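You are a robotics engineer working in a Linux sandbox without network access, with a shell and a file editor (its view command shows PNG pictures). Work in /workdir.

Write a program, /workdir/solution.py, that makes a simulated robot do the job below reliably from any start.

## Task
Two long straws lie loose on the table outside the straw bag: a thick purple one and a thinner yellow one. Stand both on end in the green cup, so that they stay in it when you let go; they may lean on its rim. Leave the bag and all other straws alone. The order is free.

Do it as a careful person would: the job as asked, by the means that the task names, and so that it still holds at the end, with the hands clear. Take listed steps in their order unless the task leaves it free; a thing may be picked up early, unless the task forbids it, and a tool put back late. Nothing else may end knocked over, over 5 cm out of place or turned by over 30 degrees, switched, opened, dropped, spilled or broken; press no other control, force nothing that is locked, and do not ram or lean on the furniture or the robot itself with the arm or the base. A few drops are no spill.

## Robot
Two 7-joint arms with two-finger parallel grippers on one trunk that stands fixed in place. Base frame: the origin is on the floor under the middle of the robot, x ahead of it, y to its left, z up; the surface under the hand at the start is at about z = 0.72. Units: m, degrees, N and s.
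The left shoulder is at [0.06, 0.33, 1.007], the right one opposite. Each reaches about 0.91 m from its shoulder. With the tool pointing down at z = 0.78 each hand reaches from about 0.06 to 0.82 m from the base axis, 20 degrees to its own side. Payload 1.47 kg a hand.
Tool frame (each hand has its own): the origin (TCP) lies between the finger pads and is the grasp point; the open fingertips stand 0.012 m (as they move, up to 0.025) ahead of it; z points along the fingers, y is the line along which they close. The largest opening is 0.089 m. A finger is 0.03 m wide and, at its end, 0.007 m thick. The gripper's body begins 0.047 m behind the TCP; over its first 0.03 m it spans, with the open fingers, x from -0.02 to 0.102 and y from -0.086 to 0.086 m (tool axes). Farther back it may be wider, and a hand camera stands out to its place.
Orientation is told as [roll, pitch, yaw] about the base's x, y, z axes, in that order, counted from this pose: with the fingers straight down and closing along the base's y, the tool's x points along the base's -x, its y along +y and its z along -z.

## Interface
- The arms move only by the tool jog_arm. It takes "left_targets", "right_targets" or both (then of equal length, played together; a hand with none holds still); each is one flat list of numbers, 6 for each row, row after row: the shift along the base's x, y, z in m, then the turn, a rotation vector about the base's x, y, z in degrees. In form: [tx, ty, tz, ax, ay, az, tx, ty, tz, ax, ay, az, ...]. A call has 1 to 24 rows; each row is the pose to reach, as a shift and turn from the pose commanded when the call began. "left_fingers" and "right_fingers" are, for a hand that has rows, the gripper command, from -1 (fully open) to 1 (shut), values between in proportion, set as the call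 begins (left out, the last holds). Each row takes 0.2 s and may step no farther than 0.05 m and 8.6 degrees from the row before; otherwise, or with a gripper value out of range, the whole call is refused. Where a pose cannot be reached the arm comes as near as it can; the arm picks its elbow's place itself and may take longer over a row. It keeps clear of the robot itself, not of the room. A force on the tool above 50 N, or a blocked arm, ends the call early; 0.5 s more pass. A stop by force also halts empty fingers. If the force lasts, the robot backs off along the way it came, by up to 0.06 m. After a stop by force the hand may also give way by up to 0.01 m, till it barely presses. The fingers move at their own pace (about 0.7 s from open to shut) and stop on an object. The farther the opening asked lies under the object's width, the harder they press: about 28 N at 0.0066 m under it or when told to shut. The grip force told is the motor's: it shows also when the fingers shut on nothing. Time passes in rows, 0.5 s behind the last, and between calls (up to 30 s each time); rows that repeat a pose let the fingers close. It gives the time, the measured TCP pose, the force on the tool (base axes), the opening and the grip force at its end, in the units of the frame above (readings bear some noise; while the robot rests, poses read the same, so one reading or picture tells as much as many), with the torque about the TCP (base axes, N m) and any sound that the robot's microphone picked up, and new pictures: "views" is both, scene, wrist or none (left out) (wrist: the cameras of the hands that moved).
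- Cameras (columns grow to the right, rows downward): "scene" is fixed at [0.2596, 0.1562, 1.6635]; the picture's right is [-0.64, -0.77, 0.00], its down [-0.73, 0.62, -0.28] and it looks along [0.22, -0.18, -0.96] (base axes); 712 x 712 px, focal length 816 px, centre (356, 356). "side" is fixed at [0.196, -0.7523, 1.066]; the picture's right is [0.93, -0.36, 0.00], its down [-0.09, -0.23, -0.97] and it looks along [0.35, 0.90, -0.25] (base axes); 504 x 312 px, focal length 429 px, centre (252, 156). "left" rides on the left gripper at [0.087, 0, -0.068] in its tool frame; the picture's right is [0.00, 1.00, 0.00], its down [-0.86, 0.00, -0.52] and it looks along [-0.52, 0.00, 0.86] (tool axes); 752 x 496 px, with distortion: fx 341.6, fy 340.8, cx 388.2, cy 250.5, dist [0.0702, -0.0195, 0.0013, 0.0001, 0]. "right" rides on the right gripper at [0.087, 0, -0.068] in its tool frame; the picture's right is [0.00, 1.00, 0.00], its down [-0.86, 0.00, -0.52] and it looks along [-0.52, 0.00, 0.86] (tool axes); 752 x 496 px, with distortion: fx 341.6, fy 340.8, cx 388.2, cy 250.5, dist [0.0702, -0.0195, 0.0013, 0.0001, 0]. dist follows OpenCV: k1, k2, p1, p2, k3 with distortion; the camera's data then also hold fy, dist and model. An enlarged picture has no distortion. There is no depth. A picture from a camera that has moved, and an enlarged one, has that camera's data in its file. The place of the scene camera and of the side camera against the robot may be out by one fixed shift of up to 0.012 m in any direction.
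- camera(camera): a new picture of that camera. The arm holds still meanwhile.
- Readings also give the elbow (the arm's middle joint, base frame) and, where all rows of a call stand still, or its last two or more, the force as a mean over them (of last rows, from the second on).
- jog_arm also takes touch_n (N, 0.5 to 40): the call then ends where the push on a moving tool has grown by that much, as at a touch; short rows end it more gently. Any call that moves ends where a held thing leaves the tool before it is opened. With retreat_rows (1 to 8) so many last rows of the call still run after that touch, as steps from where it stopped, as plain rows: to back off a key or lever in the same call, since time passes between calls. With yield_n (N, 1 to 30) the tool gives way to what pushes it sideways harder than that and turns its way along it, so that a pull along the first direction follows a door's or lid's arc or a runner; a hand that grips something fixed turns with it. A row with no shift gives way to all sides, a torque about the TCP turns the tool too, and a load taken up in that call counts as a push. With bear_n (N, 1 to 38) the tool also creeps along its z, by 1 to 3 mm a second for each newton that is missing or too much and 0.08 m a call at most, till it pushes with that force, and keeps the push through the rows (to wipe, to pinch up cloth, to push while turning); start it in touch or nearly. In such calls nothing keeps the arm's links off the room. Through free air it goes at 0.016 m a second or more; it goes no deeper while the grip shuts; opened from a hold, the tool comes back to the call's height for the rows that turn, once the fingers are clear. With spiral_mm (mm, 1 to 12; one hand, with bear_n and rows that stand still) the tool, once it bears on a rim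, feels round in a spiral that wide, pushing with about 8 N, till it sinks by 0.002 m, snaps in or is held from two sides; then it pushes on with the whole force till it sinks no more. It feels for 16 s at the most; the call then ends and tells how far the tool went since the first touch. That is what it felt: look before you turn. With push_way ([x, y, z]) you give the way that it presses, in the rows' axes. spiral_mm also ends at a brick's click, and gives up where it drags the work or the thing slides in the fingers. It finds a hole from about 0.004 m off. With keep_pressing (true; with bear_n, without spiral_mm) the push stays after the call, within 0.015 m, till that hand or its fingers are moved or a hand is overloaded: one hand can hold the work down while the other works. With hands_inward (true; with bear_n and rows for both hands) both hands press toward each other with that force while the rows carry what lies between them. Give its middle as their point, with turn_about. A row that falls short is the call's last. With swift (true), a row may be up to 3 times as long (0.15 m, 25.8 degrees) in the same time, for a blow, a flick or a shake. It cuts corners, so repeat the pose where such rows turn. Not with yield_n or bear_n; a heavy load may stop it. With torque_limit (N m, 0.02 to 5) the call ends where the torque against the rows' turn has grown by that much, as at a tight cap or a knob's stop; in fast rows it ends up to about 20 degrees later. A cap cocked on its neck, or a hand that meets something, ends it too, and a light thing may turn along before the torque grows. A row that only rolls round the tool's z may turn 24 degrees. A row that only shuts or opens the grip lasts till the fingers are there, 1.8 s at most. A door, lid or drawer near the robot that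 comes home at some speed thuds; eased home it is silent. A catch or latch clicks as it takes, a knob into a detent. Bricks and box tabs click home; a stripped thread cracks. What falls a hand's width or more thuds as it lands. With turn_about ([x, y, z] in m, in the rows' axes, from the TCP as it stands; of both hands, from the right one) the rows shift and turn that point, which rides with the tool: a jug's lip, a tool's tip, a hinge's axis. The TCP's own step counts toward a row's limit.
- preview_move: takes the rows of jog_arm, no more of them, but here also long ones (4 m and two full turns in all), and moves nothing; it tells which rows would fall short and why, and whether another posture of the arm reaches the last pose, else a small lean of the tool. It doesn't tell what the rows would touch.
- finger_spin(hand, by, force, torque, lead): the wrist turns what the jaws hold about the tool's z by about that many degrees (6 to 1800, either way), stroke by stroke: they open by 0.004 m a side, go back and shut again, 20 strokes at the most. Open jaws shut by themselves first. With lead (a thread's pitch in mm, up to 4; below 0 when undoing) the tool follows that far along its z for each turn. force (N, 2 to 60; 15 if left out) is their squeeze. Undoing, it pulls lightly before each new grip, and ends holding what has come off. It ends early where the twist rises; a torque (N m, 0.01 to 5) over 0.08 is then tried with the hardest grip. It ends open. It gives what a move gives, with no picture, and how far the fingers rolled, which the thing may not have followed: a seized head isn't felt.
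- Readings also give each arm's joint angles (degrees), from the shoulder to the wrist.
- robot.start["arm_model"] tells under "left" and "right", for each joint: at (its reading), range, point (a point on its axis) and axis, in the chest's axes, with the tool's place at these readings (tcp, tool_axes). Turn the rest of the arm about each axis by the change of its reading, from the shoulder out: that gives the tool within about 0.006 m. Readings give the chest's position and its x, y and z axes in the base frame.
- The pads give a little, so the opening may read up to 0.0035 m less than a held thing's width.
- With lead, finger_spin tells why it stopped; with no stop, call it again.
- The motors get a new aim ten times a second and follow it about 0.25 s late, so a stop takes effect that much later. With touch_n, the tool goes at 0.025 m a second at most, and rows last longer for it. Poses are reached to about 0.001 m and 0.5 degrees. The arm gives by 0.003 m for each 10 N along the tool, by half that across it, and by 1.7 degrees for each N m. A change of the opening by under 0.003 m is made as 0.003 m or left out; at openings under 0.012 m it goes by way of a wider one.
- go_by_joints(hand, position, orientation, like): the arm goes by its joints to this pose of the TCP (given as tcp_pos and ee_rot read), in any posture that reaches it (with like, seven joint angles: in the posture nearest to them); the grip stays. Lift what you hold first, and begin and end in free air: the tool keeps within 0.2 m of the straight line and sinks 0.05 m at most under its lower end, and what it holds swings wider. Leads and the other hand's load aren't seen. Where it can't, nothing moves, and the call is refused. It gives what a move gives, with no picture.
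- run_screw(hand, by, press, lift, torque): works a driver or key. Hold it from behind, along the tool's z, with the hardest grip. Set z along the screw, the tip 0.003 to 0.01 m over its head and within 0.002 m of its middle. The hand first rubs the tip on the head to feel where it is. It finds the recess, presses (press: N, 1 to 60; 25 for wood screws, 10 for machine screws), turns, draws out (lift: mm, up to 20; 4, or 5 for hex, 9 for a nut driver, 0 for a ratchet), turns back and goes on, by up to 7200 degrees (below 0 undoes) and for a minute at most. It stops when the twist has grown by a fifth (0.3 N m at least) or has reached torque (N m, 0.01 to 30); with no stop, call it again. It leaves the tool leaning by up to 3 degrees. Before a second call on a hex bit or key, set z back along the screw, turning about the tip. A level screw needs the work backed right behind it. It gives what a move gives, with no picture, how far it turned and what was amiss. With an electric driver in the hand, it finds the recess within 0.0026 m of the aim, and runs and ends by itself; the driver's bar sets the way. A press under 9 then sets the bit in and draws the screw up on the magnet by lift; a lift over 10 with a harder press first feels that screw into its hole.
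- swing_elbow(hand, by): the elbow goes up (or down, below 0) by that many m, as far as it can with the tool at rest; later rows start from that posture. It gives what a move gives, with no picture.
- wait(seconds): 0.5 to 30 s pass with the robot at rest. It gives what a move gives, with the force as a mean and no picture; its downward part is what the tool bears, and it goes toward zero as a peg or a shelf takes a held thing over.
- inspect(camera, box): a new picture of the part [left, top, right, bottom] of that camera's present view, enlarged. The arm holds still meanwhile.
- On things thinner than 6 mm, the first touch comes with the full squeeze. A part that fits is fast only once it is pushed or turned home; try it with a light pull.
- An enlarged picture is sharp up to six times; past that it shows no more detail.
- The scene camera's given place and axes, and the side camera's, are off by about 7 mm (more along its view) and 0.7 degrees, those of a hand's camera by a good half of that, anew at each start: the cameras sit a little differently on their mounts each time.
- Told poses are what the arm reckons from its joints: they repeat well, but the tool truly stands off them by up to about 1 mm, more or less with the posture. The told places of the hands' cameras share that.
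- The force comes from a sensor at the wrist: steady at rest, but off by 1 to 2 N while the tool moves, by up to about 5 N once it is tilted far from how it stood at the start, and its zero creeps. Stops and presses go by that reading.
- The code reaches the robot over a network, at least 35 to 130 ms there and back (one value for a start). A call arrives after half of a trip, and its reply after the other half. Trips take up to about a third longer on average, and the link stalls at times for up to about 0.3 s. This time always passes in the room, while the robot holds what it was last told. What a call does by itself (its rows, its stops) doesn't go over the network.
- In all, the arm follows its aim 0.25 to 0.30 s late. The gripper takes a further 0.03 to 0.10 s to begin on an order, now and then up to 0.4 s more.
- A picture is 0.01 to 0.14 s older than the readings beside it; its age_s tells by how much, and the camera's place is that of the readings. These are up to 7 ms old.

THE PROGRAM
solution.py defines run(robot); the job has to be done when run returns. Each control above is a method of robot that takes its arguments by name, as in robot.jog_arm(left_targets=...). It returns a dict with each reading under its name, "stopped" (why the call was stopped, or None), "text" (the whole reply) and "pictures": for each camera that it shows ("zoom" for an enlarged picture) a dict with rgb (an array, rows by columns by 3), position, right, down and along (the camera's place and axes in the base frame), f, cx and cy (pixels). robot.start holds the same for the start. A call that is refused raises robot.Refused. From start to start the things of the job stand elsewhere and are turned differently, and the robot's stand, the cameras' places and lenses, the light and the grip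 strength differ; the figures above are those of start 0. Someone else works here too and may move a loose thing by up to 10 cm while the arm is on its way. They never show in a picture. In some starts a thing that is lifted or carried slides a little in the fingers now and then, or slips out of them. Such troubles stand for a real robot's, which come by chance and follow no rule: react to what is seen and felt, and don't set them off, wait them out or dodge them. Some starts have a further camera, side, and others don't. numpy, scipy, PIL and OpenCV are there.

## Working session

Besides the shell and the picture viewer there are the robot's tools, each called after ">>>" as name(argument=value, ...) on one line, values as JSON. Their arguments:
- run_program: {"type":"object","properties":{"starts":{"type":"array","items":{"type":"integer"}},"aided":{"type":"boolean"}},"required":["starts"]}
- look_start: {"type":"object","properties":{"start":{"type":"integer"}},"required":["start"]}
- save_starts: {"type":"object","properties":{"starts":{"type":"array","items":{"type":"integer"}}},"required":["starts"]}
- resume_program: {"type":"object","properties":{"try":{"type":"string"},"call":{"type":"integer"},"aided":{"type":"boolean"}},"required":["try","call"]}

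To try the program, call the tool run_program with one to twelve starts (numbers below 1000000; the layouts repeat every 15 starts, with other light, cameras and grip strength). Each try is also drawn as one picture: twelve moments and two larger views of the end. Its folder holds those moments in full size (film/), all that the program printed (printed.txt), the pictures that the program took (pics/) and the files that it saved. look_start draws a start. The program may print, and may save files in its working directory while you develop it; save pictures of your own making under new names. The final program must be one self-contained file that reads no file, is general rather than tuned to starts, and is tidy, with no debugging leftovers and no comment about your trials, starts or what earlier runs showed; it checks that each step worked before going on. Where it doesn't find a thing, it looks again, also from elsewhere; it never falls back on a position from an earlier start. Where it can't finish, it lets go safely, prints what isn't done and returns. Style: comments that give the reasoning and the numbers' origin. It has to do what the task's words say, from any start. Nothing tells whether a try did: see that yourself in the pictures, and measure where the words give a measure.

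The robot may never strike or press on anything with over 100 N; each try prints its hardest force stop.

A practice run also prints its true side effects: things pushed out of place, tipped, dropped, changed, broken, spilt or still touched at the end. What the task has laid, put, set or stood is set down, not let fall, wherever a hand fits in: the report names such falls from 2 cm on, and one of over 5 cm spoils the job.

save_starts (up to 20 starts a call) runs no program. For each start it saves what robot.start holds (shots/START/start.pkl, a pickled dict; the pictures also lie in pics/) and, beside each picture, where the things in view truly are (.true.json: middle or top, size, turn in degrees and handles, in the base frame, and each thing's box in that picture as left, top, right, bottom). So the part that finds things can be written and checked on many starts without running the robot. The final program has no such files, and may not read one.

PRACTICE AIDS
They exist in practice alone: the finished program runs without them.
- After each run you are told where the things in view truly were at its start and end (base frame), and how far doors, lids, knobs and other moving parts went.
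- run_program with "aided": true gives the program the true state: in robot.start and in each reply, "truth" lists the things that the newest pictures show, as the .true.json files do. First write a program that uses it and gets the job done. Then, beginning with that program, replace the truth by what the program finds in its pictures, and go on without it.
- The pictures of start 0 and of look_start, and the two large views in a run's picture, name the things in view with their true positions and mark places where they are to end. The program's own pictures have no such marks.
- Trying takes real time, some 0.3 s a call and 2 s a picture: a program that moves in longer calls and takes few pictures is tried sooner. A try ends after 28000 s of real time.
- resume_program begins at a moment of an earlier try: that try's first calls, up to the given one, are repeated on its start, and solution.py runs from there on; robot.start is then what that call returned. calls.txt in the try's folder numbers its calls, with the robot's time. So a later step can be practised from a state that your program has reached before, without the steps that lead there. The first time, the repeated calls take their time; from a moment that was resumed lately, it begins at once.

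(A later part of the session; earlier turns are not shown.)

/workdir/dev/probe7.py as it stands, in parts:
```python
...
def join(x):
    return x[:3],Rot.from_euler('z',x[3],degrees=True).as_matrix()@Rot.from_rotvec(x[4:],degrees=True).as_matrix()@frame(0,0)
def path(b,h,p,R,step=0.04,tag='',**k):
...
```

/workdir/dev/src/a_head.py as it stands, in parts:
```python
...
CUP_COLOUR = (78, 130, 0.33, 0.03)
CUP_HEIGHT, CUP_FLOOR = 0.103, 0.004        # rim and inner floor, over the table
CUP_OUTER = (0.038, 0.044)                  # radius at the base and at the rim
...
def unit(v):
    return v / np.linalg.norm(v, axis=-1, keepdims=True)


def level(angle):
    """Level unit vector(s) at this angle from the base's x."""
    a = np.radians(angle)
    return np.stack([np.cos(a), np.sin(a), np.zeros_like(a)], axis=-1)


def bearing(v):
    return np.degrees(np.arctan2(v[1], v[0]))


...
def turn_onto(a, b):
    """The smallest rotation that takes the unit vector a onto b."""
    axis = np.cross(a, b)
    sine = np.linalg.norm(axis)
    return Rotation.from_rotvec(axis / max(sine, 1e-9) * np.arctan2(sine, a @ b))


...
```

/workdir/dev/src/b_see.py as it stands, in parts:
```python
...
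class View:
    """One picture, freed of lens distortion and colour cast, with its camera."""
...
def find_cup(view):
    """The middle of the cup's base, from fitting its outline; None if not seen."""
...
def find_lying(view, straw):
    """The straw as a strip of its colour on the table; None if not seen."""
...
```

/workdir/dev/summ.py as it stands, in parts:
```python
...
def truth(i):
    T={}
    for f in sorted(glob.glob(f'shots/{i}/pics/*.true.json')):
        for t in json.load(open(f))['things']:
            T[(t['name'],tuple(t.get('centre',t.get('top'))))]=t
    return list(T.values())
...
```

```bash
cd /workdir; cat dev/base.py dev/probe7.py dev/summ.py dev/tp.py dev/tc.py dev/mont.py
```

```text
import numpy as np, pickle
from scipy.spatial.transform import Rotation as Rot
R0=np.diag([-1.,1,-1])
def rot(rpy): return Rot.from_euler('xyz',rpy,degrees=True).as_matrix()@R0
def rpy(R): return Rot.from_matrix(R@R0).as_euler('xyz',degrees=True)
class Bot:
    def __init__(s,robot): s.r=robot; s.st=robot.start; s.log=[]
    def call(s,name,**k):
        o=getattr(s.r,name)(**k)
        if 'left_tcp_pos' in o: s.st=o
        s.log.append((name,k,o)); return o
    def pose(s,h): return np.array(s.st[h+'_tcp_pos']),rot(s.st[h+'_ee_rot'])
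    def go(s,h,p=None,R=None,step=0.04,ang=7,fingers=None,**k):
        p0,Ra=s.pose(h)
        p=p0 if p is None else np.array(p,float); R=Ra if R is None else R
        rv=Rot.from_matrix(R@Ra.T).as_rotvec(degrees=True); d=p-p0
        n=int(max(1,np.ceil(np.linalg.norm(d)/step),np.ceil(np.linalg.norm(rv)/ang)))
        if n>24:
            s.go(h,p0+d/2,Rot.from_rotvec(rv/2,degrees=True).as_matrix()@Ra,step,ang,fingers)
            return s.go(h,p,R,step,ang,fingers,**k)
        rows=np.concatenate([np.r_[d,rv]*(i+1)/n for i in range(n)])
        a={h+'_targets':rows.tolist()}
        if fingers is not None: a[h+'_fingers']=fingers
        o=s.call('jog_arm',**a,**k)
        q,Rq=s.pose(h)
        print(h,'t',o['t'],'pos',q,'err',np.round(q-p,4),round(Rot.from_matrix(R@Rq.T).magnitude()*57.3,1),'open',o[h+'_opening'],o[h+'_finger_force'],'F',o[h+'_ft_force'],'q',o[h+'_joint angles'],o['stopped'])
        return o
    def save(s,n='log.pkl'): pickle.dump(s.log,open(n,'wb'))
Z=np.array([0,0,1.])
def hv(a): return np.array([np.cos(np.radians(a)),np.sin(np.radians(a)),0])
def frame(psi,th):
    h=hv(psi); t=np.radians(th)
    z=np.sin(t)*h-np.cos(t)*Z; x=np.cos(t)*h+np.sin(t)*Z
    return np.column_stack([x,np.cross(z,x),z])
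def cmd(w): return float(np.clip(1-2*(w+0.0005)/0.0905,-1,1))
def tru(o,name):
    T=o.get('truth') or []
    if isinstance(T,dict): T=T.get('things',T)
    for t in T:
        if t['name']==name: return t
SH={'left':np.array([0.06,0.33,1.007]),'right':np.array([0.06,-0.33,1.007])}
SG={'left':1,'right':-1}
def az(v): return np.degrees(np.arctan2(v[1],v[0]))
def margin(h,p,R):
    v=SH[h]-(p-0.247*R[:,2]); a=v@R[:,2]
    return 0.649-np.hypot(a,np.linalg.norm(v-a*R[:,2])-0.076)
def split(h,p,R):
    z=R[:,2]; ax=np.cross(-Z,z); n=np.linalg.norm(ax)
    sw=ax/n*np.arctan2(n,-z[2]) if n>1e-9 else np.zeros(3)
    psi=az(Rot.from_rotvec(-sw).apply(R[:,0])); a=az(p-SH[h])
    psi=a-SG[h]*((-SG[h]*(psi-a)+150)%360-150)
    return np.r_[p,psi,np.degrees(Rot.from_euler('z',-psi,degrees=True).apply(sw))]
def join(x):
    return x[:3],Rot.from_euler('z',x[3],degrees=True).as_matrix()@Rot.from_rotvec(x[4:],degrees=True).as_matrix()@frame(0,0)
def path(b,h,p,R,step=0.04,tag='',**k):
    a=split(h,*b.pose(h)); c=split(h,np.array(p,float),R)
    n=int(max(1,np.ceil(np.linalg.norm((c-a)[:3])/step),np.ceil(np.linalg.norm((c-a)[3:])/6.5)))
    P=[join(a+(c-a)*(i+1)/n) for i in range(n)]
    while P:
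        p0,Ra=b.pose(h)
        rows=np.concatenate([np.r_[q-p0,Rot.from_matrix(Q@Ra.T).as_rotvec(degrees=True)] for q,Q in P[:24]]); P=P[24:]
        try: o=b.call('jog_arm',**{h+'_targets':rows.tolist()},**k)
        except b.r.Refused as e: LOG.append(f'REFUSED {e}'); return
    q,Q=b.pose(h)
    e=np.linalg.norm(q-p); ea=Rot.from_matrix(R@Q.T).magnitude()*57.3
    LOG.append(f"{tag} {h} t{o['t']} m{margin(h,np.array(p),R):.3f} e{e*1e3:.0f}/{ea:.0f} o{o[h+'_opening']*1e3:.1f}/{o[h+'_finger_force']} q{np.round(o[h+'_joint angles']).astype(int).tolist()} {(o['stopped'] or '')[:70]}")
    return o
LOG=[]
def lin(w): return 1-2*w/89.
def run(robot):
    b=Bot(robot)
    try: main(b)
    finally:
        open('log.txt','w').write('\n'.join(LOG)+'\n')
        for n,k,o in b.log: o.pop('pictures',None)
        b.save()
def main(b):
    robot=b.r
    def park(h): path(b,h,[0.42,0.36*SG[h],1.05],frame(-SG[h]*90,0),tag='park')
    def seen(name,*cams):
        for c in cams:
            t=tru(b.call('camera',camera=c),name)
            if t: return t
    for h in SH: park(h)
    al=12; g=0.165
    for k,(name,L,D) in enumerate((('wide straw',0.24,12),('smoothie straw',0.26,8))):
      for attempt in range(2):
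        o=b.call('camera',camera='scene'); cup=np.array(tru(o,'green cup')['top'])
        t=tru(o,name); c=np.array(t['centre'])
        best=None
        for h in SH:
            for psi in (t['yaw'],t['yaw']+180):
                R=frame(psi,-al); p=c+hv(psi)*(g-L/2)-0.021*R[:,2]; p[2]=0.72+0.025*np.cos(np.radians(al))+0.015*np.sin(np.radians(al))
                Rp=frame(az(cup-SH[h]),90-al-10)
                m=min(margin(h,p+[0,0,0.1],R),margin(h,cup+[0,0,0.17]-0.01*Rp[:,2],Rp))
                cost=-min(m,0.05)*2000+abs(split(h,p,R)[3]-az(p-SH[h]))*0.3
                if best is None or cost<best[0]: best=(cost,h,psi,p,R)
        _,h,psi,p,R=best
        def setw(w): return b.call('jog_arm',**{h+'_targets':[0]*6,h+'_fingers':lin(w)})
        setw(32)
        path(b,h,p+[0,0,0.13],R,tag='hover')
        t2=seen(name,h)
        if not t2 or np.linalg.norm(np.array(t2['centre'])-c)>0.004: LOG.append(f'MOVED {t2}'); park(h); continue
        path(b,h,p+[0,0,0.008],R,tag='low')
        path(b,h,p+[0,0,-0.004],R,step=0.002,touch_n=2,tag='touch')
        q,_=b.pose(h); path(b,h,q+[0,0,0.001],R,tag='off')
        out=[]
        for i in range(25):
            w=D+max(0.1,0.6-0.1*i)
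            o=setw(w); f=np.mean([o[h+'_finger_force']]+[b.call('wait',seconds=0.5)[h+'_finger_force'] for _ in range(2)])
            out.append(f"{w:.1f}:{o[h+'_opening']*1e3:.1f}/{f:.1f}")
            if f>=0.8: break
            setw(D+4+(i*2.3)%7)
        LOG.append('GRIP '+' '.join(out))
        def inhand(tag):
            t=seen(name,h,'scene')
            if not t: LOG.append('IN '+tag+' unseen'); return
            q,Q=b.pose(h); tl=np.radians(t['tilt']); best=None
            for s1 in (1,-1):
                for s2 in (1,-1):
                    u=Q.T@(s1*np.cos(tl)*hv(t['yaw'])+s2*np.sin(tl)*Z)
                    if best is None or u@[0.97,0,-0.2]>best@[0.97,0,-0.2]: best=u
            cc=Q.T@(np.array(t['centre'])-q); s=-cc[0]/best[0]; gp=cc+s*best
            LOG.append(f"IN {tag} alpha {np.degrees(np.arctan2(-best[2],best[0])):.0f} yaw {np.degrees(best[1]):.0f} g {(L/2+s)*1e3:.0f} y {gp[1]*1e3:.0f} z {gp[2]*1e3:.0f}")
            return cc-best*L/2,best
        q,_=b.pose(h)
        path(b,h,q+[0,0,0.10],R,step=0.025,tag='lift'); inhand('lift')
        hd=az(cup-SH[h]); Rp=frame(hd,90-al-10)
        mid=SH[h]+0.55*hv(hd); mid[2]=1.05
        path(b,h,mid,frame(hd,20),tag='mid'); inhand('mid')
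        pre=cup+[0,0,0.165+0.135]-0.10*hv(hd)
        path(b,h,pre,Rp,tag='pre'); r=inhand('pre')
        if r is None or np.linalg.norm(r[0]+r[1]*g)>0.06: LOG.append('LOST'); park(h); continue
        foot,u=r
        t3=seen('green cup',h,'scene'); 
        if t3:
            if np.linalg.norm(np.array(t3['top'])-cup)>0.004: LOG.append(f'CUP MOVED {t3}')
            cup=np.array(t3['top'])
        a_=np.degrees(np.arctan2(-u[2],u[0])); Rp=frame(hd,90-a_-10); up=Rp@u
        side=hv(hd+90*(1 if k==0 else -1))
        M=cup+[0,0,0.05]+(0.012*side if k else 0)
        path(b,h,M+up*0.08-Rp@foot,Rp,tag='above'); inhand('above')
        path(b,h,M-up*0.046-Rp@foot,Rp,step=0.02,tag='in')
        lean=26 if k==0 else 18
        v=np.cos(np.radians(lean))*Z+np.sin(np.radians(lean))*hv(hd+70*(1 if k==0 else -1))
        Rl=Rot.align_vectors([v],[up])[0].as_matrix()@Rp
        path(b,h,M-v*0.046/v[2]-Rl@foot,Rl,step=0.015,tag='lean'); inhand('lean')
        setw(30); q,Q=b.pose(h)
        path(b,h,q-0.1*Q[:,2],Q,tag='back')
        park(h)
        LOG.append(f"END {seen(name,'scene')}")
        break
import pickle,json,glob,sys,numpy as np
from PIL import Image, ImageDraw
def truth(i):
    T={}
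    for f in sorted(glob.glob(f'shots/{i}/pics/*.true.json')):
        for t in json.load(open(f))['things']:
            T[(t['name'],tuple(t.get('centre',t.get('top'))))]=t
    return list(T.values())
if __name__=='__main__':
  for i in map(int,sys.argv[1:]):
    s=pickle.load(open(f'shots/{i}/start.pkl','rb'))
    print('==',i,list(s['pictures']),s['left_tcp_pos'],s['left_ee_rot'],s['right_tcp_pos'],s['right_ee_rot'],s['chest position'],'cam',s['pictures']['scene']['position'],s['pictures']['scene']['f'],s['pictures']['scene']['rgb'].shape)
    oth=[]
    for t in truth(i):
        if t['name'] in('smoothie straw','wide straw','green straw cup','green cup'):
            print('   ',t['name'],t.get('centre',t.get('top')),t['size'],t['yaw'],t.get('foot_top_z'))
        elif 'loop' not in t['name']: oth.append(f"{t['name']}{t.get('centre',t.get('top'))[:2]}")
    print('      ',' '.join(oth))
import sys,glob,pickle,time; sys.path.insert(0,'dev')
exec(open('dev/src/a_head.py').read()+open('dev/src/b_see.py').read())
from summ import truth
import collections; S=collections.defaultdict(list); res=[]
t0=time.time()
for f in sorted(glob.glob('shots/*/start.pkl')):
    i=int(f.split('/')[1]); st=pickle.load(open(f,'rb')); T={t['name']:t for t in truth(i)}
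    for c in ('scene','left','right','side'):
        v=View(st['pictures'][c]); k='wrist' if c in('left','right') else c
        cup=find_cup(v); tc=np.array(T['green cup']['top'])
        if cup is not None:
            e=(cup-tc)[:2]*1e3; S[k,'cup'].append(e)
            if np.linalg.norm(e)>22: print('BAD cup',i,c,e)
        elif c=='scene': print('no cup',i)
        for s,n in zip(STRAWS,('wide straw','smoothie straw')):
            l=find_lying(v,s); t=T[n]
            if l is None:
                if c=='scene': print('no',n,i)
                continue
            d=l.middle-t['centre']; u=level(t['yaw']); e=np.array([d@u*1e3,d@np.cross(UP,u)*1e3,np.degrees(np.arcsin(np.cross(u,l.way)[2]))*np.sign(u@l.way),(l.seen-s.length)*1e3])
            whole=l.seen>0.92*s.length
            S[k,s.name,whole].append(e)
            if (abs(e[1])>22 or abs(e[2])>4 or (whole and abs(e[0])>22)) and c!='side': print('BAD',n,i,c,e.round())
np.set_printoptions(precision=1,suppress=True)
for k,v in sorted(S.items()): v=np.array(v); print(k,len(v),'mean',v.mean(0),'sd',v.std(0),'max',abs(v).max(0))
print(time.time()-t0)
import sys,glob,pickle,time; sys.path.insert(0,'dev')
exec(open('dev/src/a_head.py').read()+open('dev/src/b_see.py').read())
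from summ import truth
ring=level(np.arange(0,360,10.)); ways=ring[:,:2].T; D=[]; tiles=[]
for f in sorted(glob.glob('shots/*/start.pkl')):
    i=int(f.split('/')[1]); st=pickle.load(open(f,'rb')); T={t['name']:t for t in truth(i)}
    tc=np.array(T['green cup']['top']); tc[2]=0.72
    for c in ('scene','left','right'):
        v=View(st['pictures'][c]); u=v.pixels(tc+0.05*UP); r=0.1/v.pixel_size(tc)
        if (u<r*0.7).any() or (u>v.size-r*0.7).any(): continue
        g=cv2.morphologyEx(v.mask(CUP_COLOUR), cv2.MORPH_OPEN, np.ones((2, 2)))
        P=np.argwhere(g)[:,::-1].astype(float); P=P[np.linalg.norm(P-u,axis=1)<r]
        if len(P)<500: continue
        D.append((v,tc,(P@ways).max(0),c))
        if len(tiles)<24 and c!='right' or 0:
            im=np.clip(v.rgb*200,0,255).astype('u1'); cs,_=cv2.findContours(g,cv2.RETR_EXTERNAL,cv2.CHAIN_APPROX_NONE); cv2.drawContours(im,cs,-1,(255,0,0),1)
            t=cv2.getRectSubPix(im,(int(1.8*r),)*2,tuple(u.astype(float))); tiles.append(cv2.resize(t,(190,190)))
for k in ('scene','left'):
    DD=[d for d in D if (d[3]=='scene')==(k=='scene')]
    def res(x):
        body=np.vstack([x[0]*ring,x[1]*ring+x[2]*UP])
        return np.concatenate([((v.pixels(body+tc+np.r_[x[3+2*j:5+2*j],0])@ways).max(0)-e)*v.pixel_size(tc+0.06*UP) for j,(v,tc,e,c) in enumerate(DD)])
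    f=least_squares(res,np.r_[0.038,0.044,0.103,np.zeros(2*len(DD))],loss='cauchy',f_scale=0.0015,x_scale=0.01,max_nfev=40)
    print(k,f.x[:3],np.percentile(abs(f.fun),[50,70,90])*1e3,f.x[3:].reshape(-1,2).mean(0),f.x[3:].reshape(-1,2).std(0))
cv2.imwrite('dev/o.png',np.vstack([np.hstack(tiles[i:i+8]) for i in (0,8,16)])[...,::-1])
import sys
from PIL import Image, ImageDraw
cols=int(sys.argv[1]); w=int(sys.argv[2]); fs=sys.argv[3:]
ims=[Image.open(f).convert('RGB') for f in fs]
ims=[i.resize((w,int(i.height*w/i.width))) for i in ims]
h=max(i.height for i in ims)
W=Image.new('RGB',(cols*w,h*((len(ims)+cols-1)//cols)))
for j,(i,f) in enumerate(zip(ims,fs)):
    ImageDraw.Draw(i).text((3,3),'/'.join(f.split('/')[-3:]).replace('pics/',''),fill=(255,255,0))
    W.paste(i,((j%cols)*w,(j//cols)*h))
W.save('/workdir/dev/o.png')
```

```bash
cd /workdir; for s in 0.12 0.18 0.25; do sed -i "s/^CUP_COLOUR = .*/CUP_COLOUR = (78, 130, $s, 0.03)/" dev/src/a_head.py; echo == $s; python3 dev/tp.py | grep -i cup | awk '/no cup/{n++; next} {print} END{print "missing",n}'; done; sed -i "s/^CUP_COLOUR = .*/CUP_COLOUR = (78, 130, 0.18, 0.03)/" dev/src/a_head.py; python3 dev/tc.py
```

```text
== 0.12
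BAD cup 10 scene [-13.89538939 -22.08151031]
BAD cup 11 scene [-10.8432468   21.55950409]
BAD cup 120 side [  3.31473994 -27.57112   ]
BAD cup 124 side [-14.80420501  17.15069115]
BAD cup 128 side [-21.81338636 -13.49339476]
BAD cup 139 side [-10.85595924 -23.2300407 ]
BAD cup 17 side [-20.89895079  34.08104478]
('scene', 'cup') 40 mean [-0.9  0.3] sd [8.4 7. ] max [19.7 22.1]
('side', 'cup') 32 mean [-1.1 -1.7] sd [ 8.5 12.4] max [21.8 34.1]
('wrist', 'cup') 46 mean [0.3 1.3] sd [4.3 4.9] max [12.3 17.1]
missing 
== 0.18
BAD cup 10 scene [-14.38701889 -22.32106192]
BAD cup 11 scene [-10.49593795  21.5951423 ]
BAD cup 128 side [-20.84677957 -12.98943953]
('scene', 'cup') 40 mean [-0.8  0.4] sd [8.4 7.1] max [20.  22.3]
('side', 'cup') 23 mean [ 0.4 -0.3] sd [8.4 8.8] max [20.8 19.5]
('wrist', 'cup') 45 mean [1.3 1.3] sd [4.3 4.9] max [14.3 17. ]
missing 
== 0.25
BAD cup 10 scene [-14.5805847  -23.25740298]
BAD cup 11 scene [-10.70075783  21.76495025]
BAD cup 128 side [-20.0552072  -12.57787683]
('scene', 'cup') 34 mean [-0.6  0.5] sd [8.2 7.4] max [19.8 23.3]
('side', 'cup') 15 mean [ 3.1 -1.8] sd [7.9 8.1] max [20.1 18.5]
('wrist', 'cup') 43 mean [2.1 1.3] sd [4.5 4.9] max [15.5 17.3]
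missing 6
scene [0.03704679 0.04457536 0.09991848] [0.62621213 1.08603577 3.03714668] [-0.0007637   0.00039383] [0.00836907 0.00703356]
left [0.03856845 0.04460743 0.0999648 ] [ 0.79381061  1.89109424 15.62987046] [0.00200789 0.00094231] [0.00494999 0.00535175]
```

View /workdir/dev/o.png

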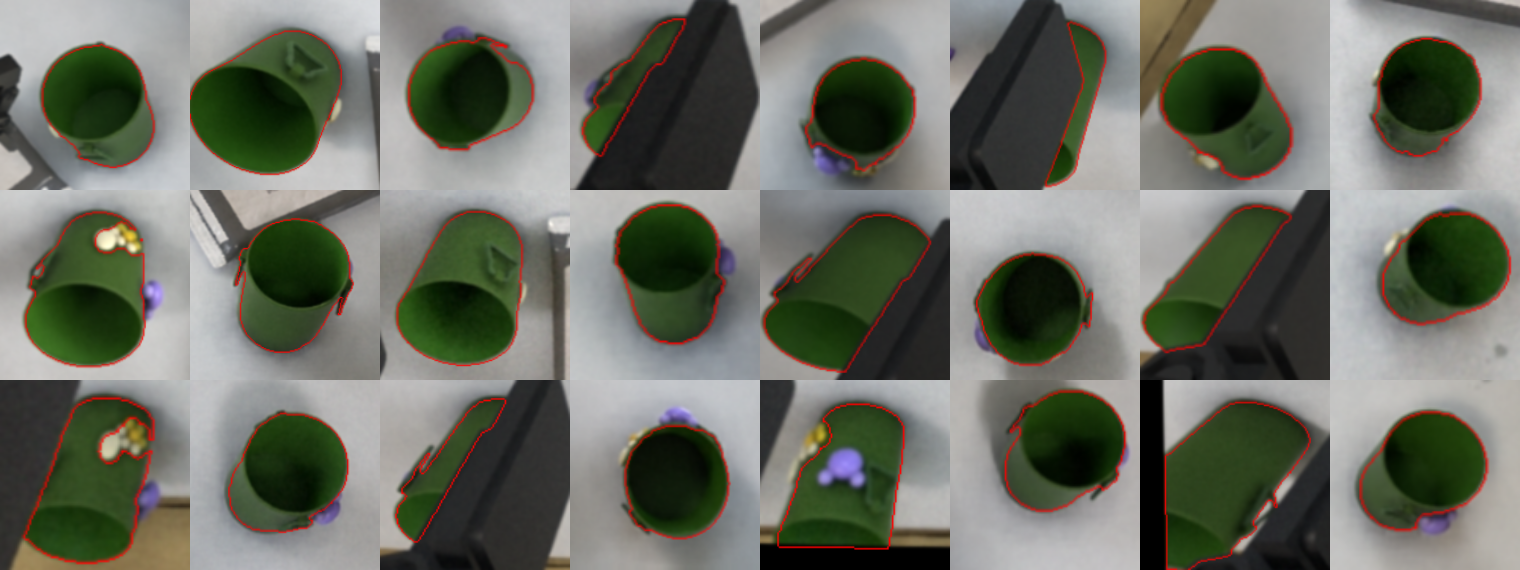

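```bash
cd /workdir; sed -i "s/^CUP_COLOUR = .*/CUP_COLOUR = (78, 130, 0.16, 0.03)/; s/^CUP_HEIGHT, CUP_FLOOR = 0.103/CUP_HEIGHT, CUP_FLOOR = 0.102/" dev/src/a_head.py
python3 - <<'E'
import pickle,numpy as np,sys
sys.path.insert(0,'dev')
from summ import truth
s=pickle.load(open('shots/0/start.pkl','rb'))
m=s['arm_model']['right']; print(m)
print([k for k in s if k not in('pictures',)])
def seg(p,a,b):
    t=np.clip((p-a)@(b-a)/((b-a)@(b-a)),0,1); return np.linalg.norm(p-a-t*(b-a))
for i in range(15):
    T=truth(i); D={t['name']:t for t in T}; cup=np.array(D['green cup']['top'][:2]); out=f"{i} cup{cup.round(2)} "
    for n,L in (('wide straw',.24),('smoothie straw',.26)):
        t=D[n]; c=np.array(t['centre'][:2]); u=np.array([np.cos(np.radians(t['yaw'])),np.sin(np.radians(t['yaw']))])
        o=sorted((seg(np.array(q.get('centre',q.get('top'))[:2]),c-u*L/2,c+u*L/2),q['name']) for q in T if q['name']!=n and 'loop' not in q['name'])[:2]
        out+=f"| {c.round(2)} {t['yaw']:.0f} "+' '.join(f"{a[:9]}:{d:.2f}" for d,a in o)
    print(out)
print({t['name']:t['size'] for t in T})
E
cat runs/008_start6/log.txt | cut -c1-170 | head -40
```

```text
{'at': [111.49, -32.48, -88.36, 117.56, -35.45, 67.81, -141.52], 'range': [[-175.0, 175.0], [-116.0, 118.0], [-175.0, 175.0], [-3.0, 181.0], [-175.0, 175.0], [-95.0, 178.0], [-175.0, 175.0]], 'point': [[0.06, -0.33, 0.0], [0.06, -0.33, 0.0], [0.1177, -0.4764, 0.2472], [0.166, -0.456, 0.248], [0.4611, -0.2792, 0.1775], [0.4611, -0.2792, 0.1775], [0.5208, -0.2319, 0.0806]], 'axis': [[0.0, 0.0, 1.0], [-0.9305, -0.3664, 0.0], [0.1968, -0.4997, 0.8435], [-0.3356, 0.7741, 0.5368], [0.7257, 0.5758, -0.3766], [-0.6217, 0.7833, -0.0005], [0.0012, 0.0003, -1.0]], 'slides': [False, False, False, False, False, False, False], 'tcp': [0.5209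, -0.2319, -0.0692], 'tool_axes': [[-1.0, 0.0008, -0.0012], [0.0008, 1.0, 0.0003], [0.0012, 0.0003, -1.0]]}
['stopped', 'text', 't', 'left_tcp_pos', 'left_ee_rot', 'left_ft_force', 'left_moment', 'left_opening', 'left_finger_force', 'left_joint angles', 'left_elbow', 'right_tcp_pos', 'right_ee_rot', 'right_ft_force', 'right_moment', 'right_opening', 'right_finger_force', 'right_joint angles', 'right_elbow', 'chest position', 'chest axes', 'arm_model']
0 cup[0.62 0.1 ] | [ 0.59 -0.17] 34 short ben:0.10 short ben:0.12| [0.45 0.15] -140 green cup:0.15 green str:0.16
1 cup[ 0.73 -0.04] | [ 0.57 -0.01] 63 green cup:0.15 green str:0.16| [0.32 0.07] 49 wide stra:0.24 green cup:0.38
2 cup[ 0.8  -0.08] | [ 0.6 -0.1] 52 short ben:0.10 short ben:0.12| [0.35 0.09] -165 wide stra:0.26 straw bag:0.32
3 cup[0.9  0.07] | [ 0.67 -0.  ] -24 smoothie :0.15 green cup:0.17| [0.42 0.12] 45 wide stra:0.26 short ben:0.41
4 cup[ 0.74 -0.11] | [0.63 0.01] -175 green cup:0.13 smoothie :0.13| [0.38 0.03] 67 wide stra:0.23 straw bag:0.28
5 cup[0.84 0.07] | [ 0.61 -0.09] 70 short ben:0.12 short ben:0.14| [0.35 0.06] -124 wide stra:0.30 short ben:0.33
6 cup[ 0.78 -0.24] | [ 0.55 -0.28] 143 short ben:0.17 green cup:0.17| [0.49 0.08] 61 straw bag:0.20 wide stra:0.27
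7 cup[ 0.81 -0.09] | [ 0.57 -0.16] -150 green cup:0.14 smoothie :0.16| [ 0.38 -0.08] 117 wide stra:0.13 short ben:0.25
8 cup[ 0.84 -0.24] | [ 0.65 -0.06] -157 smoothie :0.21 green cup:0.24| [0.39 0.03] -118 wide stra:0.28 short ben:0.46
9 cup[ 0.87 -0.02] | [ 0.55 -0.16] -136 short ben:0.10 short ben:0.12| [ 0.43 -0.03] -178 wide stra:0.14 green cup:0.31
10 cup[0.71 0.1 ] | [ 0.67 -0.11] 68 green str:0.10 green cup:0.10| [0.41 0.12] 43 green str:0.23 green cup:0.23
11 cup[0.86 0.03] | [ 0.69 -0.14] 35 green cup:0.13 green str:0.14| [0.29 0.02] -120 straw bag:0.37 short ben:0.39
12 cup[0.62 0.06] | [ 0.6 -0.2] 97 tumbler:0.10 short ben:0.10| [ 0.45 -0.09] 37 green cup:0.10 green str:0.10
13 cup[0.59 0.13] | [ 0.49 -0.06] -151 green str:0.13 green cup:0.13| [0.42 0.22] -143 green cup:0.18 green str:0.18
14 cup[0.58 0.01] | [ 0.72 -0.16] -156 short ben:0.14 short ben:0.16| [ 0.37 -0.12] 146 short ben:0.18 short ben:0.20
park left t3.4 m0.242 e1/0 o88.8/0.1 q[-3, -23, -2, 126, 0, 77, -94] 
park right t6.8 m0.242 e0/0 o88.8/0.1 q[40, -30, -36, 125, -17, 80, -78] 
hover right t12.8 m0.141 e1/0 o32.6/0.1 q[30, 28, -36, 99, 24, 70, 22] 
low right t14.2 m0.156 e1/0 o32.6/0.0 q[28, 40, -32, 103, 33, 57, 16] 
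touch right t16.2 m0.156 e4/0 o32.6/0.1 q[27, 41, -31, 103, 33, 56, 16] stopped in row 7 (right hand): the force on the tool changed by as muc
off right t17.0 m0.156 e0/0 o32.6/0.1 q[27, 41, -31, 103, 33, 56, 16] 
GRIP 12.6:12.9/0.2 12.5:12.9/0.5 12.4:12.9/0.0 12.3:12.9/0.0 12.2:11.8/0.8
lift right t38.0 m0.147 e1/0 o11.8/0.6 q[30, 30, -35, 102, 26, 66, 20] 
IN lift alpha 11 yaw -0 g 164 y -0 z 24
mid right t40.5 m0.183 e0/0 o11.8/0.4 q[42, -1, -34, 111, -1, 50, 1] 
IN mid alpha 12 yaw -0 g 164 y -1 z 22
pre right t43.4 m0.276 e0/0 o11.8/0.5 q[11, 12, -5, 133, -2, -33, 2] 
IN pre alpha 12 yaw -0 g 165 y -0 z 23
above right t45.1 m0.155 e1/0 o11.8/1.1 q[9, 31, -3, 104, -4, -23, 4] 
IN above alpha 12 yaw -0 g 165 y -1 z 22
in right t47.2 m0.171 e2/0 o11.8/0.8 q[10, 43, -4, 108, -1, -40, 4] 
lean right t49.1 m0.171 e1/0 o11.8/0.8 q[30, 48, -18, 107, 15, -41, -18] 
IN lean alpha 18 yaw 15 g 167 y 12 z 18
back right t51.3 m0.268 e0/0 o30.0/0.2 q[36, 33, -19, 130, 18, -49, -21] 
park right t55.2 m0.242 e1/0 o30.0/0.1 q[27, 8, -36, 96, -175, -78, 80] 
END {'name': 'wide straw', 'centre': [0.796, -0.213, 0.824], 'size': [0.24, 0.012, 0.012], 'yaw': -107.0, 'tilt': 61, 'foot_top_z': [0.721, 0.927]}
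hover right t59.4 m0.029 e149/9 o32.9/0.1 q[46, 62, -33, 34, -156, -95, 138] 
low right t60.3 m0.042 e217/9 o32.9/0.1 q[45, 64, -34, 31, -156, -96, 139] 
REFUSED row 1 steps farther than a row can; nothing moved
off right t63.9 m0.123 e1/8 o32.9/0.0 q[43, 66, -23, 27, -164, -95, 145] 
GRIP 8.6:8.1/0.0 8.5:8.1/0.0 8.4:8.1/0.1 8.3:8.5/0.1 8.2:8.9/0.1 8.1:8.1/0.0 8.1:8.1/0.0 8.1:8.5/0.1 8.1:8.5/0.1 8.1:7.0/0.1 8.1:8.5/0.1 8.1:8.9/0.1 8.1:8.1/0.1 8.1:8.1/0
lift right t166.5 m0.086 e96/8 o18.1/0.2 q[44, 65, -24, 30, -164, -94, 145] 
IN lift alpha 8 yaw 7 g 12 y -43 z 188
mid right t169.3 m0.183 e1/0 o18.1/0.0 q[30, 36, -48, 61, -148, -74, 162] 
IN mid alpha -20 yaw -47 g 466 y -633 z 348
pre right t172.4 m0.276 e1/0 o18.1/0.0 q[66, 41, -82, 127, -42, -47, 66] 
IN pre alpha -68 yaw -46 g 1653 y -1594 z 798
LOST
park right t176.6 m0.242 e1/0 o18.1/0.1 q[59, 22, -84, 97, -158, -82, 62] 
hover right t180.4 m0.029 e154/9 o31.8/0.1 q[49, 62, -42, 38, -150, -94, 134] 
low right t181.6 m0.042 e208/9 o31.8/0.0 q[42, 66, -20, 27, -166, -96, 144] 
REFUSED row 1 steps farther than a row can; nothing moved
off right t185.2 m0.124 e2/7 o31.8/0.1 q[43, 67, -21, 26, -166, -95, 147] 
GRIP 8.6:8.5/0.1 8.5:9.2/0.0 8.4:8.5/0.0 8.3:8.9/0.0 8.2:7.8/0.1 8.1:7.0/0.1 8.1:8.5/0.0 8.1:7.0/0.1 8.1:8.9/0.1 8.1:7.0/0.1 8.1:8.9/0.0 8.1:7.8/0.0 8.1:7.0/0.1 8.1:8.5/0
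lift right t288.6 m0.088 e92/7 o18.1/0.0 q[44, 65, -22, 29, -166, -94, 147] Traceback (most recent call last):
  File "<stdin>", line 16, in <module>
KeyError: 'size'
```

```bash
cd /workdir; cat > dev/src/c_arm.py <<'E'


# -------------------------------------------------------------------- the arms
Pose = namedtuple("Pose", "place axes")     # the TCP, and the tool's axes as columns
RPY_ZERO = np.diag([-1.0, 1.0, -1.0])       # the tool's axes at roll = pitch = yaw = 0
WIDE_OPEN = 0.089
CAMERA_PLACE, CAMERA_GAZE = np.array([0.087, 0, -0.068]), unit(np.array([-0.52, 0, 0.86]))
# From the arm model: upper arm and forearm stretch to 0.649; their end lies 0.247
# behind the TCP and 0.076 off the tool's axis.
STRETCH, WRIST_BACK, WRIST_ASIDE = 0.649, 0.247, 0.076
# Free moves run at this height: go_by_joints may sink 0.05 under it, and the fingers
# still clear an upright straw. A hand that points down gets this far out up there.
TRAVEL_Z, TRAVEL_RADIUS = 1.09, 0.56


class Setback(Exception):
    """A step did not work out; the job is taken up again from a new look."""


def tool_axes(heading, pitch):
    """Fingers down and x along the heading; then the fingers pitched toward it."""
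    ahead, pitch = level(heading), np.radians(pitch)
    x = np.cos(pitch) * ahead + np.sin(pitch) * UP
    z = np.sin(pitch) * ahead - np.cos(pitch) * UP
    return np.column_stack([x, np.cross(z, x), z])


def shifted(pose, by):
    return Pose(pose.place + by, pose.axes)


def turn_between(a, b):
    """The rotation vector from one pose's axes to another's."""
    return Rotation.from_matrix(b.axes @ a.axes.T).as_rotvec(degrees=True)


class Arm:
    """One arm with its gripper; every move is checked against the readings."""

    def __init__(self, robot, side):
        start = robot.start
        self.robot, self.side, self.readings = robot, side, start
        self.outward = 1 if side == "left" else -1
        self.shoulder = (np.array(start["arm_model"][side]["point"][0])
                         @ np.array(start["chest axes"]) + start["chest position"])

    def read(self, name):
        return self.readings[f"{self.side}_{name}"]

    @property
    def pose(self):
        turn = Rotation.from_euler("xyz", self.read("ee_rot"), degrees=True)
        return Pose(np.array(self.read("tcp_pos")), turn.as_matrix() @ RPY_ZERO)

    def spare_reach(self, pose):
        """How much farther the arm could stretch at this pose; below 0 if out of reach."""
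        fingers = pose.axes[:, 2]
        arm = self.shoulder - (pose.place - WRIST_BACK * fingers)
        along = arm @ fingers
        return STRETCH - np.hypot(along, np.linalg.norm(arm - along * fingers) - WRIST_ASIDE)

    def twist(self, pose):
        """The tool's turn about its z, counted from x pointing away from the shoulder."""
        x = turn_onto(pose.axes[:, 2], -UP).apply(pose.axes[:, 0])
        return (bearing(x) - bearing(pose.place - self.shoulder) + 180) % 360 - 180

    def path(self, start, goal, step=0.04, turn_step=7.0):
        """Poses along a straight line. Twist and tilt change apart from each other,
        so that the wrist never turns through its end stop behind."""
        def split(pose):
            heading = self.twist(pose) + bearing(pose.place - self.shoulder)
            down = tool_axes(heading, 0)
            tilt = Rotation.from_matrix(down.T @ pose.axes).as_rotvec(degrees=True)
            return np.r_[pose.place, heading, tilt]

        a, b = split(start), split(goal)
        rows = max(np.linalg.norm((b - a)[:3]) / step, np.linalg.norm((b - a)[3:]) / turn_step)
        return [Pose(x[:3], tool_axes(x[3], 0) @ Rotation.from_rotvec(x[4:], degrees=True).as_matrix())
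                for x in np.linspace(a, b, int(rows) + 2)[1:]]

    def within_travel(self, pose):
        """The pose raised to the travel height, and drawn in as far as that needs."""
        out = (pose.place - self.shoulder) * [1, 1, 0]
        place = self.shoulder + out * min(1, TRAVEL_RADIUS / np.linalg.norm(out))
        return Pose(np.r_[place[:2], TRAVEL_Z], pose.axes)

    def looking(self, target, place):
        """A pose over `place` with the target in the middle of the hand's picture."""
        place = self.within_travel(Pose(place, None)).place
        twist = bearing(place - target) - bearing(place - self.shoulder)
        twist = np.clip((twist + 180) % 360 - 180, -130, 130)      # the stop is at 175
        axes = tool_axes(twist + bearing(place - self.shoulder), 0)
        for _ in range(3):     # the camera's own place moves as the tool turns
            gaze = unit(target - place - axes @ CAMERA_PLACE)
            axes = turn_onto(axes @ CAMERA_GAZE, gaze).as_matrix() @ axes
        return Pose(place, axes)

    def is_at(self, pose):
        """Poses are reached to 0.001 and 0.5 degrees; several times that is a miss."""
        return (np.linalg.norm(self.pose.place - pose.place) < 0.005
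                and np.linalg.norm(turn_between(self.pose, pose)) < 3)

    def rows(self, poses):
        here = self.pose
        rows = [np.r_[pose.place - here.place, turn_between(here, pose)] for pose in poses]
        return {f"{self.side}_targets": np.concatenate(rows).tolist()}

    def follow(self, goal, step=0.04, **options):
        """Go to the goal; the reason if the robot stopped on the way, else None."""
        poses = self.path(self.pose, goal, step)
        for first in range(0, len(poses), 24):
            part = poses[first:first + 24]
            self.readings = self.robot.jog_arm(**self.rows(part), **options)
            if self.readings["stopped"]:
                return self.readings["stopped"]
            if not self.is_at(part[-1]):
                raise Setback(f"the {self.side} arm fell short of its pose")
        return None

    def move(self, goal, step=0.04, **options):
        stopped = self.follow(goal, step, **options)
        if stopped:
            raise Setback(stopped)

    def swing(self, goal):
        """Go to a high pose, and take up the plain posture there: elbow up, no roll in
        upper arm or forearm. From it, all joints have room for the moves that follow."""
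        base_turn = -self.outward * bearing(goal.place - self.shoulder)
        like = [base_turn, 20, 0, 100, 0, 80, self.outward * self.twist(goal)]
        rpy = Rotation.from_matrix(goal.axes @ RPY_ZERO).as_euler("xyz", degrees=True)
        try:
            self.readings = self.robot.go_by_joints(
                hand=self.side, position=goal.place.tolist(), orientation=rpy.tolist(),
                like=[float(angle) for angle in like])
        except self.robot.Refused:
            pass               # nothing has moved; the straight way may still do
        if not self.is_at(goal):
            self.move(goal)

    def set_opening(self, width):
        self.readings = self.robot.jog_arm(**{f"{self.side}_targets": [0.0] * 6,
                                              f"{self.side}_fingers": 1 - 2 * width / WIDE_OPEN})

    def grip_force(self):
        """The mean of three readings, as one alone is as noisy as a light grip is strong."""
        forces = [self.read("finger_force")]
        for _ in range(2):
            self.readings = self.robot.wait(seconds=0.5)
            forces.append(self.read("finger_force"))
        return np.mean(forces)
E
cat > dev/wrap.py <<'E'


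# ======================= DEV ONLY =======================
import pickle as _pk, traceback as _tb
_LOG=[]; _CALLS=[]
def _fmt(x):
    if isinstance(x,np.ndarray): return np.array2string(x,precision=3,suppress_small=True,separator=',').replace(' ','').replace('\n','') if x.size<=6 else '[..]'
    if isinstance(x,Pose): return f"P{_fmt(x.place)}z{_fmt(x.axes[:,2])}"
    if isinstance(x,(float,np.floating)): return f"{x:.3f}"
    if isinstance(x,Arm): return x.side
    if isinstance(x,Straw): return x.name
    if isinstance(x,View): return getattr(x,'tag','view')
    if isinstance(x,dict): return '{'+' '.join(f"{_fmt(k)}:{_fmt(v)}" for k,v in x.items())+'}'
    if isinstance(x,(tuple,list)): return '('+' '.join(_fmt(y) for y in x[:8])+')'
    return str(x)[:60]
class _Proxy:
    def __init__(s,r): s._r=r; s.start=r.start; s.Refused=r.Refused; s.n=0
    def __getattr__(s,name):
        def f(**k):
            s.n+=1
            try: o=getattr(s._r,name)(**k)
            except s.Refused as e: _LOG.append(f'{s.n} {name} REFUSED {e}'); raise
            h=k.get('hand') or ('left' if 'left_targets' in k else 'right' if 'right_targets' in k else None)
            if name=='wait' and s.h: _LOG[-1]+=f" {o[s.h+'_finger_force']}"
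            elif name=='camera':
                for p in o['pictures'].values(): p['tag']=f"{k['camera']}#{s.n}"
                _LOG.append(f"{s.n} camera {k['camera']}")
                if o.get('truth'):
                    T=o['truth']; T=T.get('things',T) if isinstance(T,dict) else T
                    _LOG[-1]+=' TRUE '+' '.join(f"{t['name'][:4]}{t.get('centre',t.get('top'))}" for t in T if t['name'] in('wide straw','smoothie straw','green cup'))
            elif h and name!='preview_move':
                s.h=h
                if h+'_fingers' in k: _LOG.append(f"{s.n} fing {h} {(1-k[h+'_fingers'])*44.5:.1f}: {o[h+'_opening']*1e3:.1f} {(o['stopped'] or '')[-40:]} f {o[h+'_finger_force']}")
                else: _LOG.append(f"{s.n} {name[:3]} {h} t{o['t']} {o[h+'_tcp_pos']} o{o[h+'_opening']*1e3:.1f}/{o[h+'_finger_force']} q{np.round(o[h+'_joint angles']).astype(int).tolist()} {(o['stopped'] or '')[:90]}".replace(', ',','))
            else: _LOG.append(f"{s.n} {name} {o['text'][:200]}")
            _CALLS.append((s.n,name,k,{a:b for a,b in o.items() if a!='pictures' or name=='camera'}))
            return o
        return f
    h=None
def _spy(owner,name):
    get=(lambda:owner[name]) if isinstance(owner,dict) else (lambda:getattr(owner,name))
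    try: f=get()
    except (KeyError,AttributeError): return
    def g(*a,**k):
        try: r=f(*a,**k)
        except Setback as e: _LOG.append(f"  !{name}: {e}"); raise
        _LOG.append(f"  >{name}({' '.join(_fmt(x) for x in a if isinstance(x,(Arm,Straw,View)))}) = {_fmt(r)}"); return r
    if isinstance(owner,dict): owner[name]=g
    else: setattr(owner,name,g)
for _n in ('find_cup','find_lying','find_held','find_standing','locate_cup','locate_lying','choose_grasp','choose_placing'): _spy(globals(),_n)
_vi=View.__init__
def _vi2(s,p): _vi(s,p); s.tag=p.get('tag','view')
View.__init__=_vi2
_run=run
def run(robot):
    try: _run(_Proxy(robot))
    except BaseException: _LOG.append(_tb.format_exc()); raise
    finally:
        open('log.txt','w').write('\n'.join(_LOG)+'\n'); _pk.dump((robot.start,_CALLS),open('calls.pkl','wb'))
E
cat > dev/probe8.py <<'E'
def run(robot):
    arms=[Arm(robot,s) for s in ('left','right')]
    for a in arms:
        a.move(a.within_travel(a.pose))
        a.swing(a.looking(TABLE_MIDDLE, np.array([0.45,0.44*a.outward,0])))
    V=[View(robot.camera(camera=c)['pictures'][c]) for c in ('scene','left','right')]
    cups=[find_cup(v) for v in V]
    for s in STRAWS:
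        for v in V: find_lying(v,s)
    cup=[c for c in cups if c is not None][0]
    w,o=arms if cup[1]>0 else arms[::-1]
    hd=bearing(cup-w.shoulder)
    w.swing(w.within_travel(Pose(np.array([0.6,0,0]),tool_axes(150,-12))))
    w.swing(w.within_travel(Pose(np.array([0.6,0,0]),tool_axes(-130,-12))))
    w.move(w.within_travel(Pose(cup-0.2*level(hd),tool_axes(hd,20))))
    w.move(Pose(cup-0.12*level(hd)+0.31*UP,tool_axes(hd,68)))
    o.swing(o.looking(cup+0.15*UP-0.05*level(hd), cup+0.4*level(hd+o.outward*110)))
    V=[View(robot.camera(camera=c)['pictures'][c]) for c in ('scene','left','right')]
    cups=[find_cup(v) for v in V]
    robot.preview_move(**w.rows([shifted(w.pose,0.02*UP)]))
    w.swing(w.looking(cup+0.1*UP, np.array([0.45,0.44*w.outward,0])))
    robot.camera(camera=w.side)
E
cat dev/src/*.py dev/probe8.py dev/wrap.py > solution.py; python3 -c "import solution"
```

```text
(no output)
```

>>> run_program(starts=[12,8], aided=true)

```text
start 12: the program ran to its end; ended at 33 s after 18 calls; force stops 0; side effects: none; picture: runs/010_start12/film.png
truly, at the start (base frame, m): smoothie straw middle [0.447, -0.088, 0.724], turned 37.0 degrees; green cup top [0.623, 0.06, 0.724], turned 2.0 degrees; wide straw middle [0.603, -0.198, 0.726], turned 97.0 degrees; short bendy straw middle [0.516, -0.34, 0.723], turned 0.0 degrees; short bendy straw middle [0.516, -0.362, 0.723], turned 3.0 degrees; short bendy straw middle [0.516, -0.384, 0.723], turned 6.0 degrees; near loop of the green cup middle [0.592, 0.024, 0.793], turned to 0.0 degrees (shut 0.0, open 160.0); tumbler middle [0.666, -0.4, 0.766], turned -90.0 degrees; green straw cup middle [0.622, 0.067, 0.772], turned 2.0 degrees; teaspoon middle [0.646, -0.52, 0.727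], turned -10.0 degrees; tumbler middle [0.776, -0.39, 0.766], turned -90.0 degrees; tumbler middle [0.781, -0.49, 0.766], turned -90.0 degrees; straw bag middle [0.704, 0.232, 0.731]; coaster middle [0.626, -0.63, 0.723], turned -90.0 degrees; water jug middle [0.766, -0.65, 0.825], turned -110.0 degrees
truly, at the end (base frame, m): smoothie straw middle [0.447, -0.088, 0.724], turned 37.0 degrees; green cup top [0.623, 0.06, 0.724], turned 2.0 degrees; wide straw middle [0.603, -0.198, 0.726], turned 97.0 degrees; short bendy straw middle [0.516, -0.34, 0.723], turned 0.0 degrees; short bendy straw middle [0.516, -0.362, 0.723], turned 3.0 degrees; short bendy straw middle [0.516, -0.384, 0.723], turned 6.0 degrees
truly, parts that move: near loop of the green cup turns from 0 (shut) to 160 (open) degrees: 0 at the start, 0 to 0 on the way, 0 at the end; far loop of the green cup turns from 0 (shut) to 160 (open) degrees: 0 at the start, 0 to 0 on the way, 0 at the end

start 8: the program ran to its end; ended at 36 s after 18 calls; force stops 0; side effects: none; picture: runs/010_start8/film.png
truly, at the start (base frame, m): smoothie straw middle [0.389, 0.033, 0.724], turned -118.0 degrees; green cup top [0.84, -0.243, 0.724], turned 100.0 degrees; wide straw middle [0.652, -0.063, 0.726], turned -157.0 degrees; short bendy straw middle [0.67, -0.39, 0.723], turned 0.0 degrees
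truly, at the end (base frame, m): smoothie straw middle [0.389, 0.033, 0.724], turned -118.0 degrees; green cup top [0.84, -0.243, 0.724], turned 100.0 degrees; wide straw middle [0.652, -0.063, 0.726], turned -157.0 degrees; straw bag middle [0.804, 0.232, 0.731]; short bendy straw middle [0.67, -0.434, 0.723], turned 6.0 degrees; short bendy straw middle [0.67, -0.412, 0.723], turned 3.0 degrees; short bendy straw middle [0.67, -0.39, 0.723], turned 0.0 degrees
truly, parts that move: far loop of the green cup turns from 0 (shut) to 160 (open) degrees: 0 at the start, 0 to 0 on the way, 0 at the end; near loop of the green cup turns from 0 (shut) to 160 (open) degrees: 0 at the start, 0 to 0 on the way, 0 at the end
```

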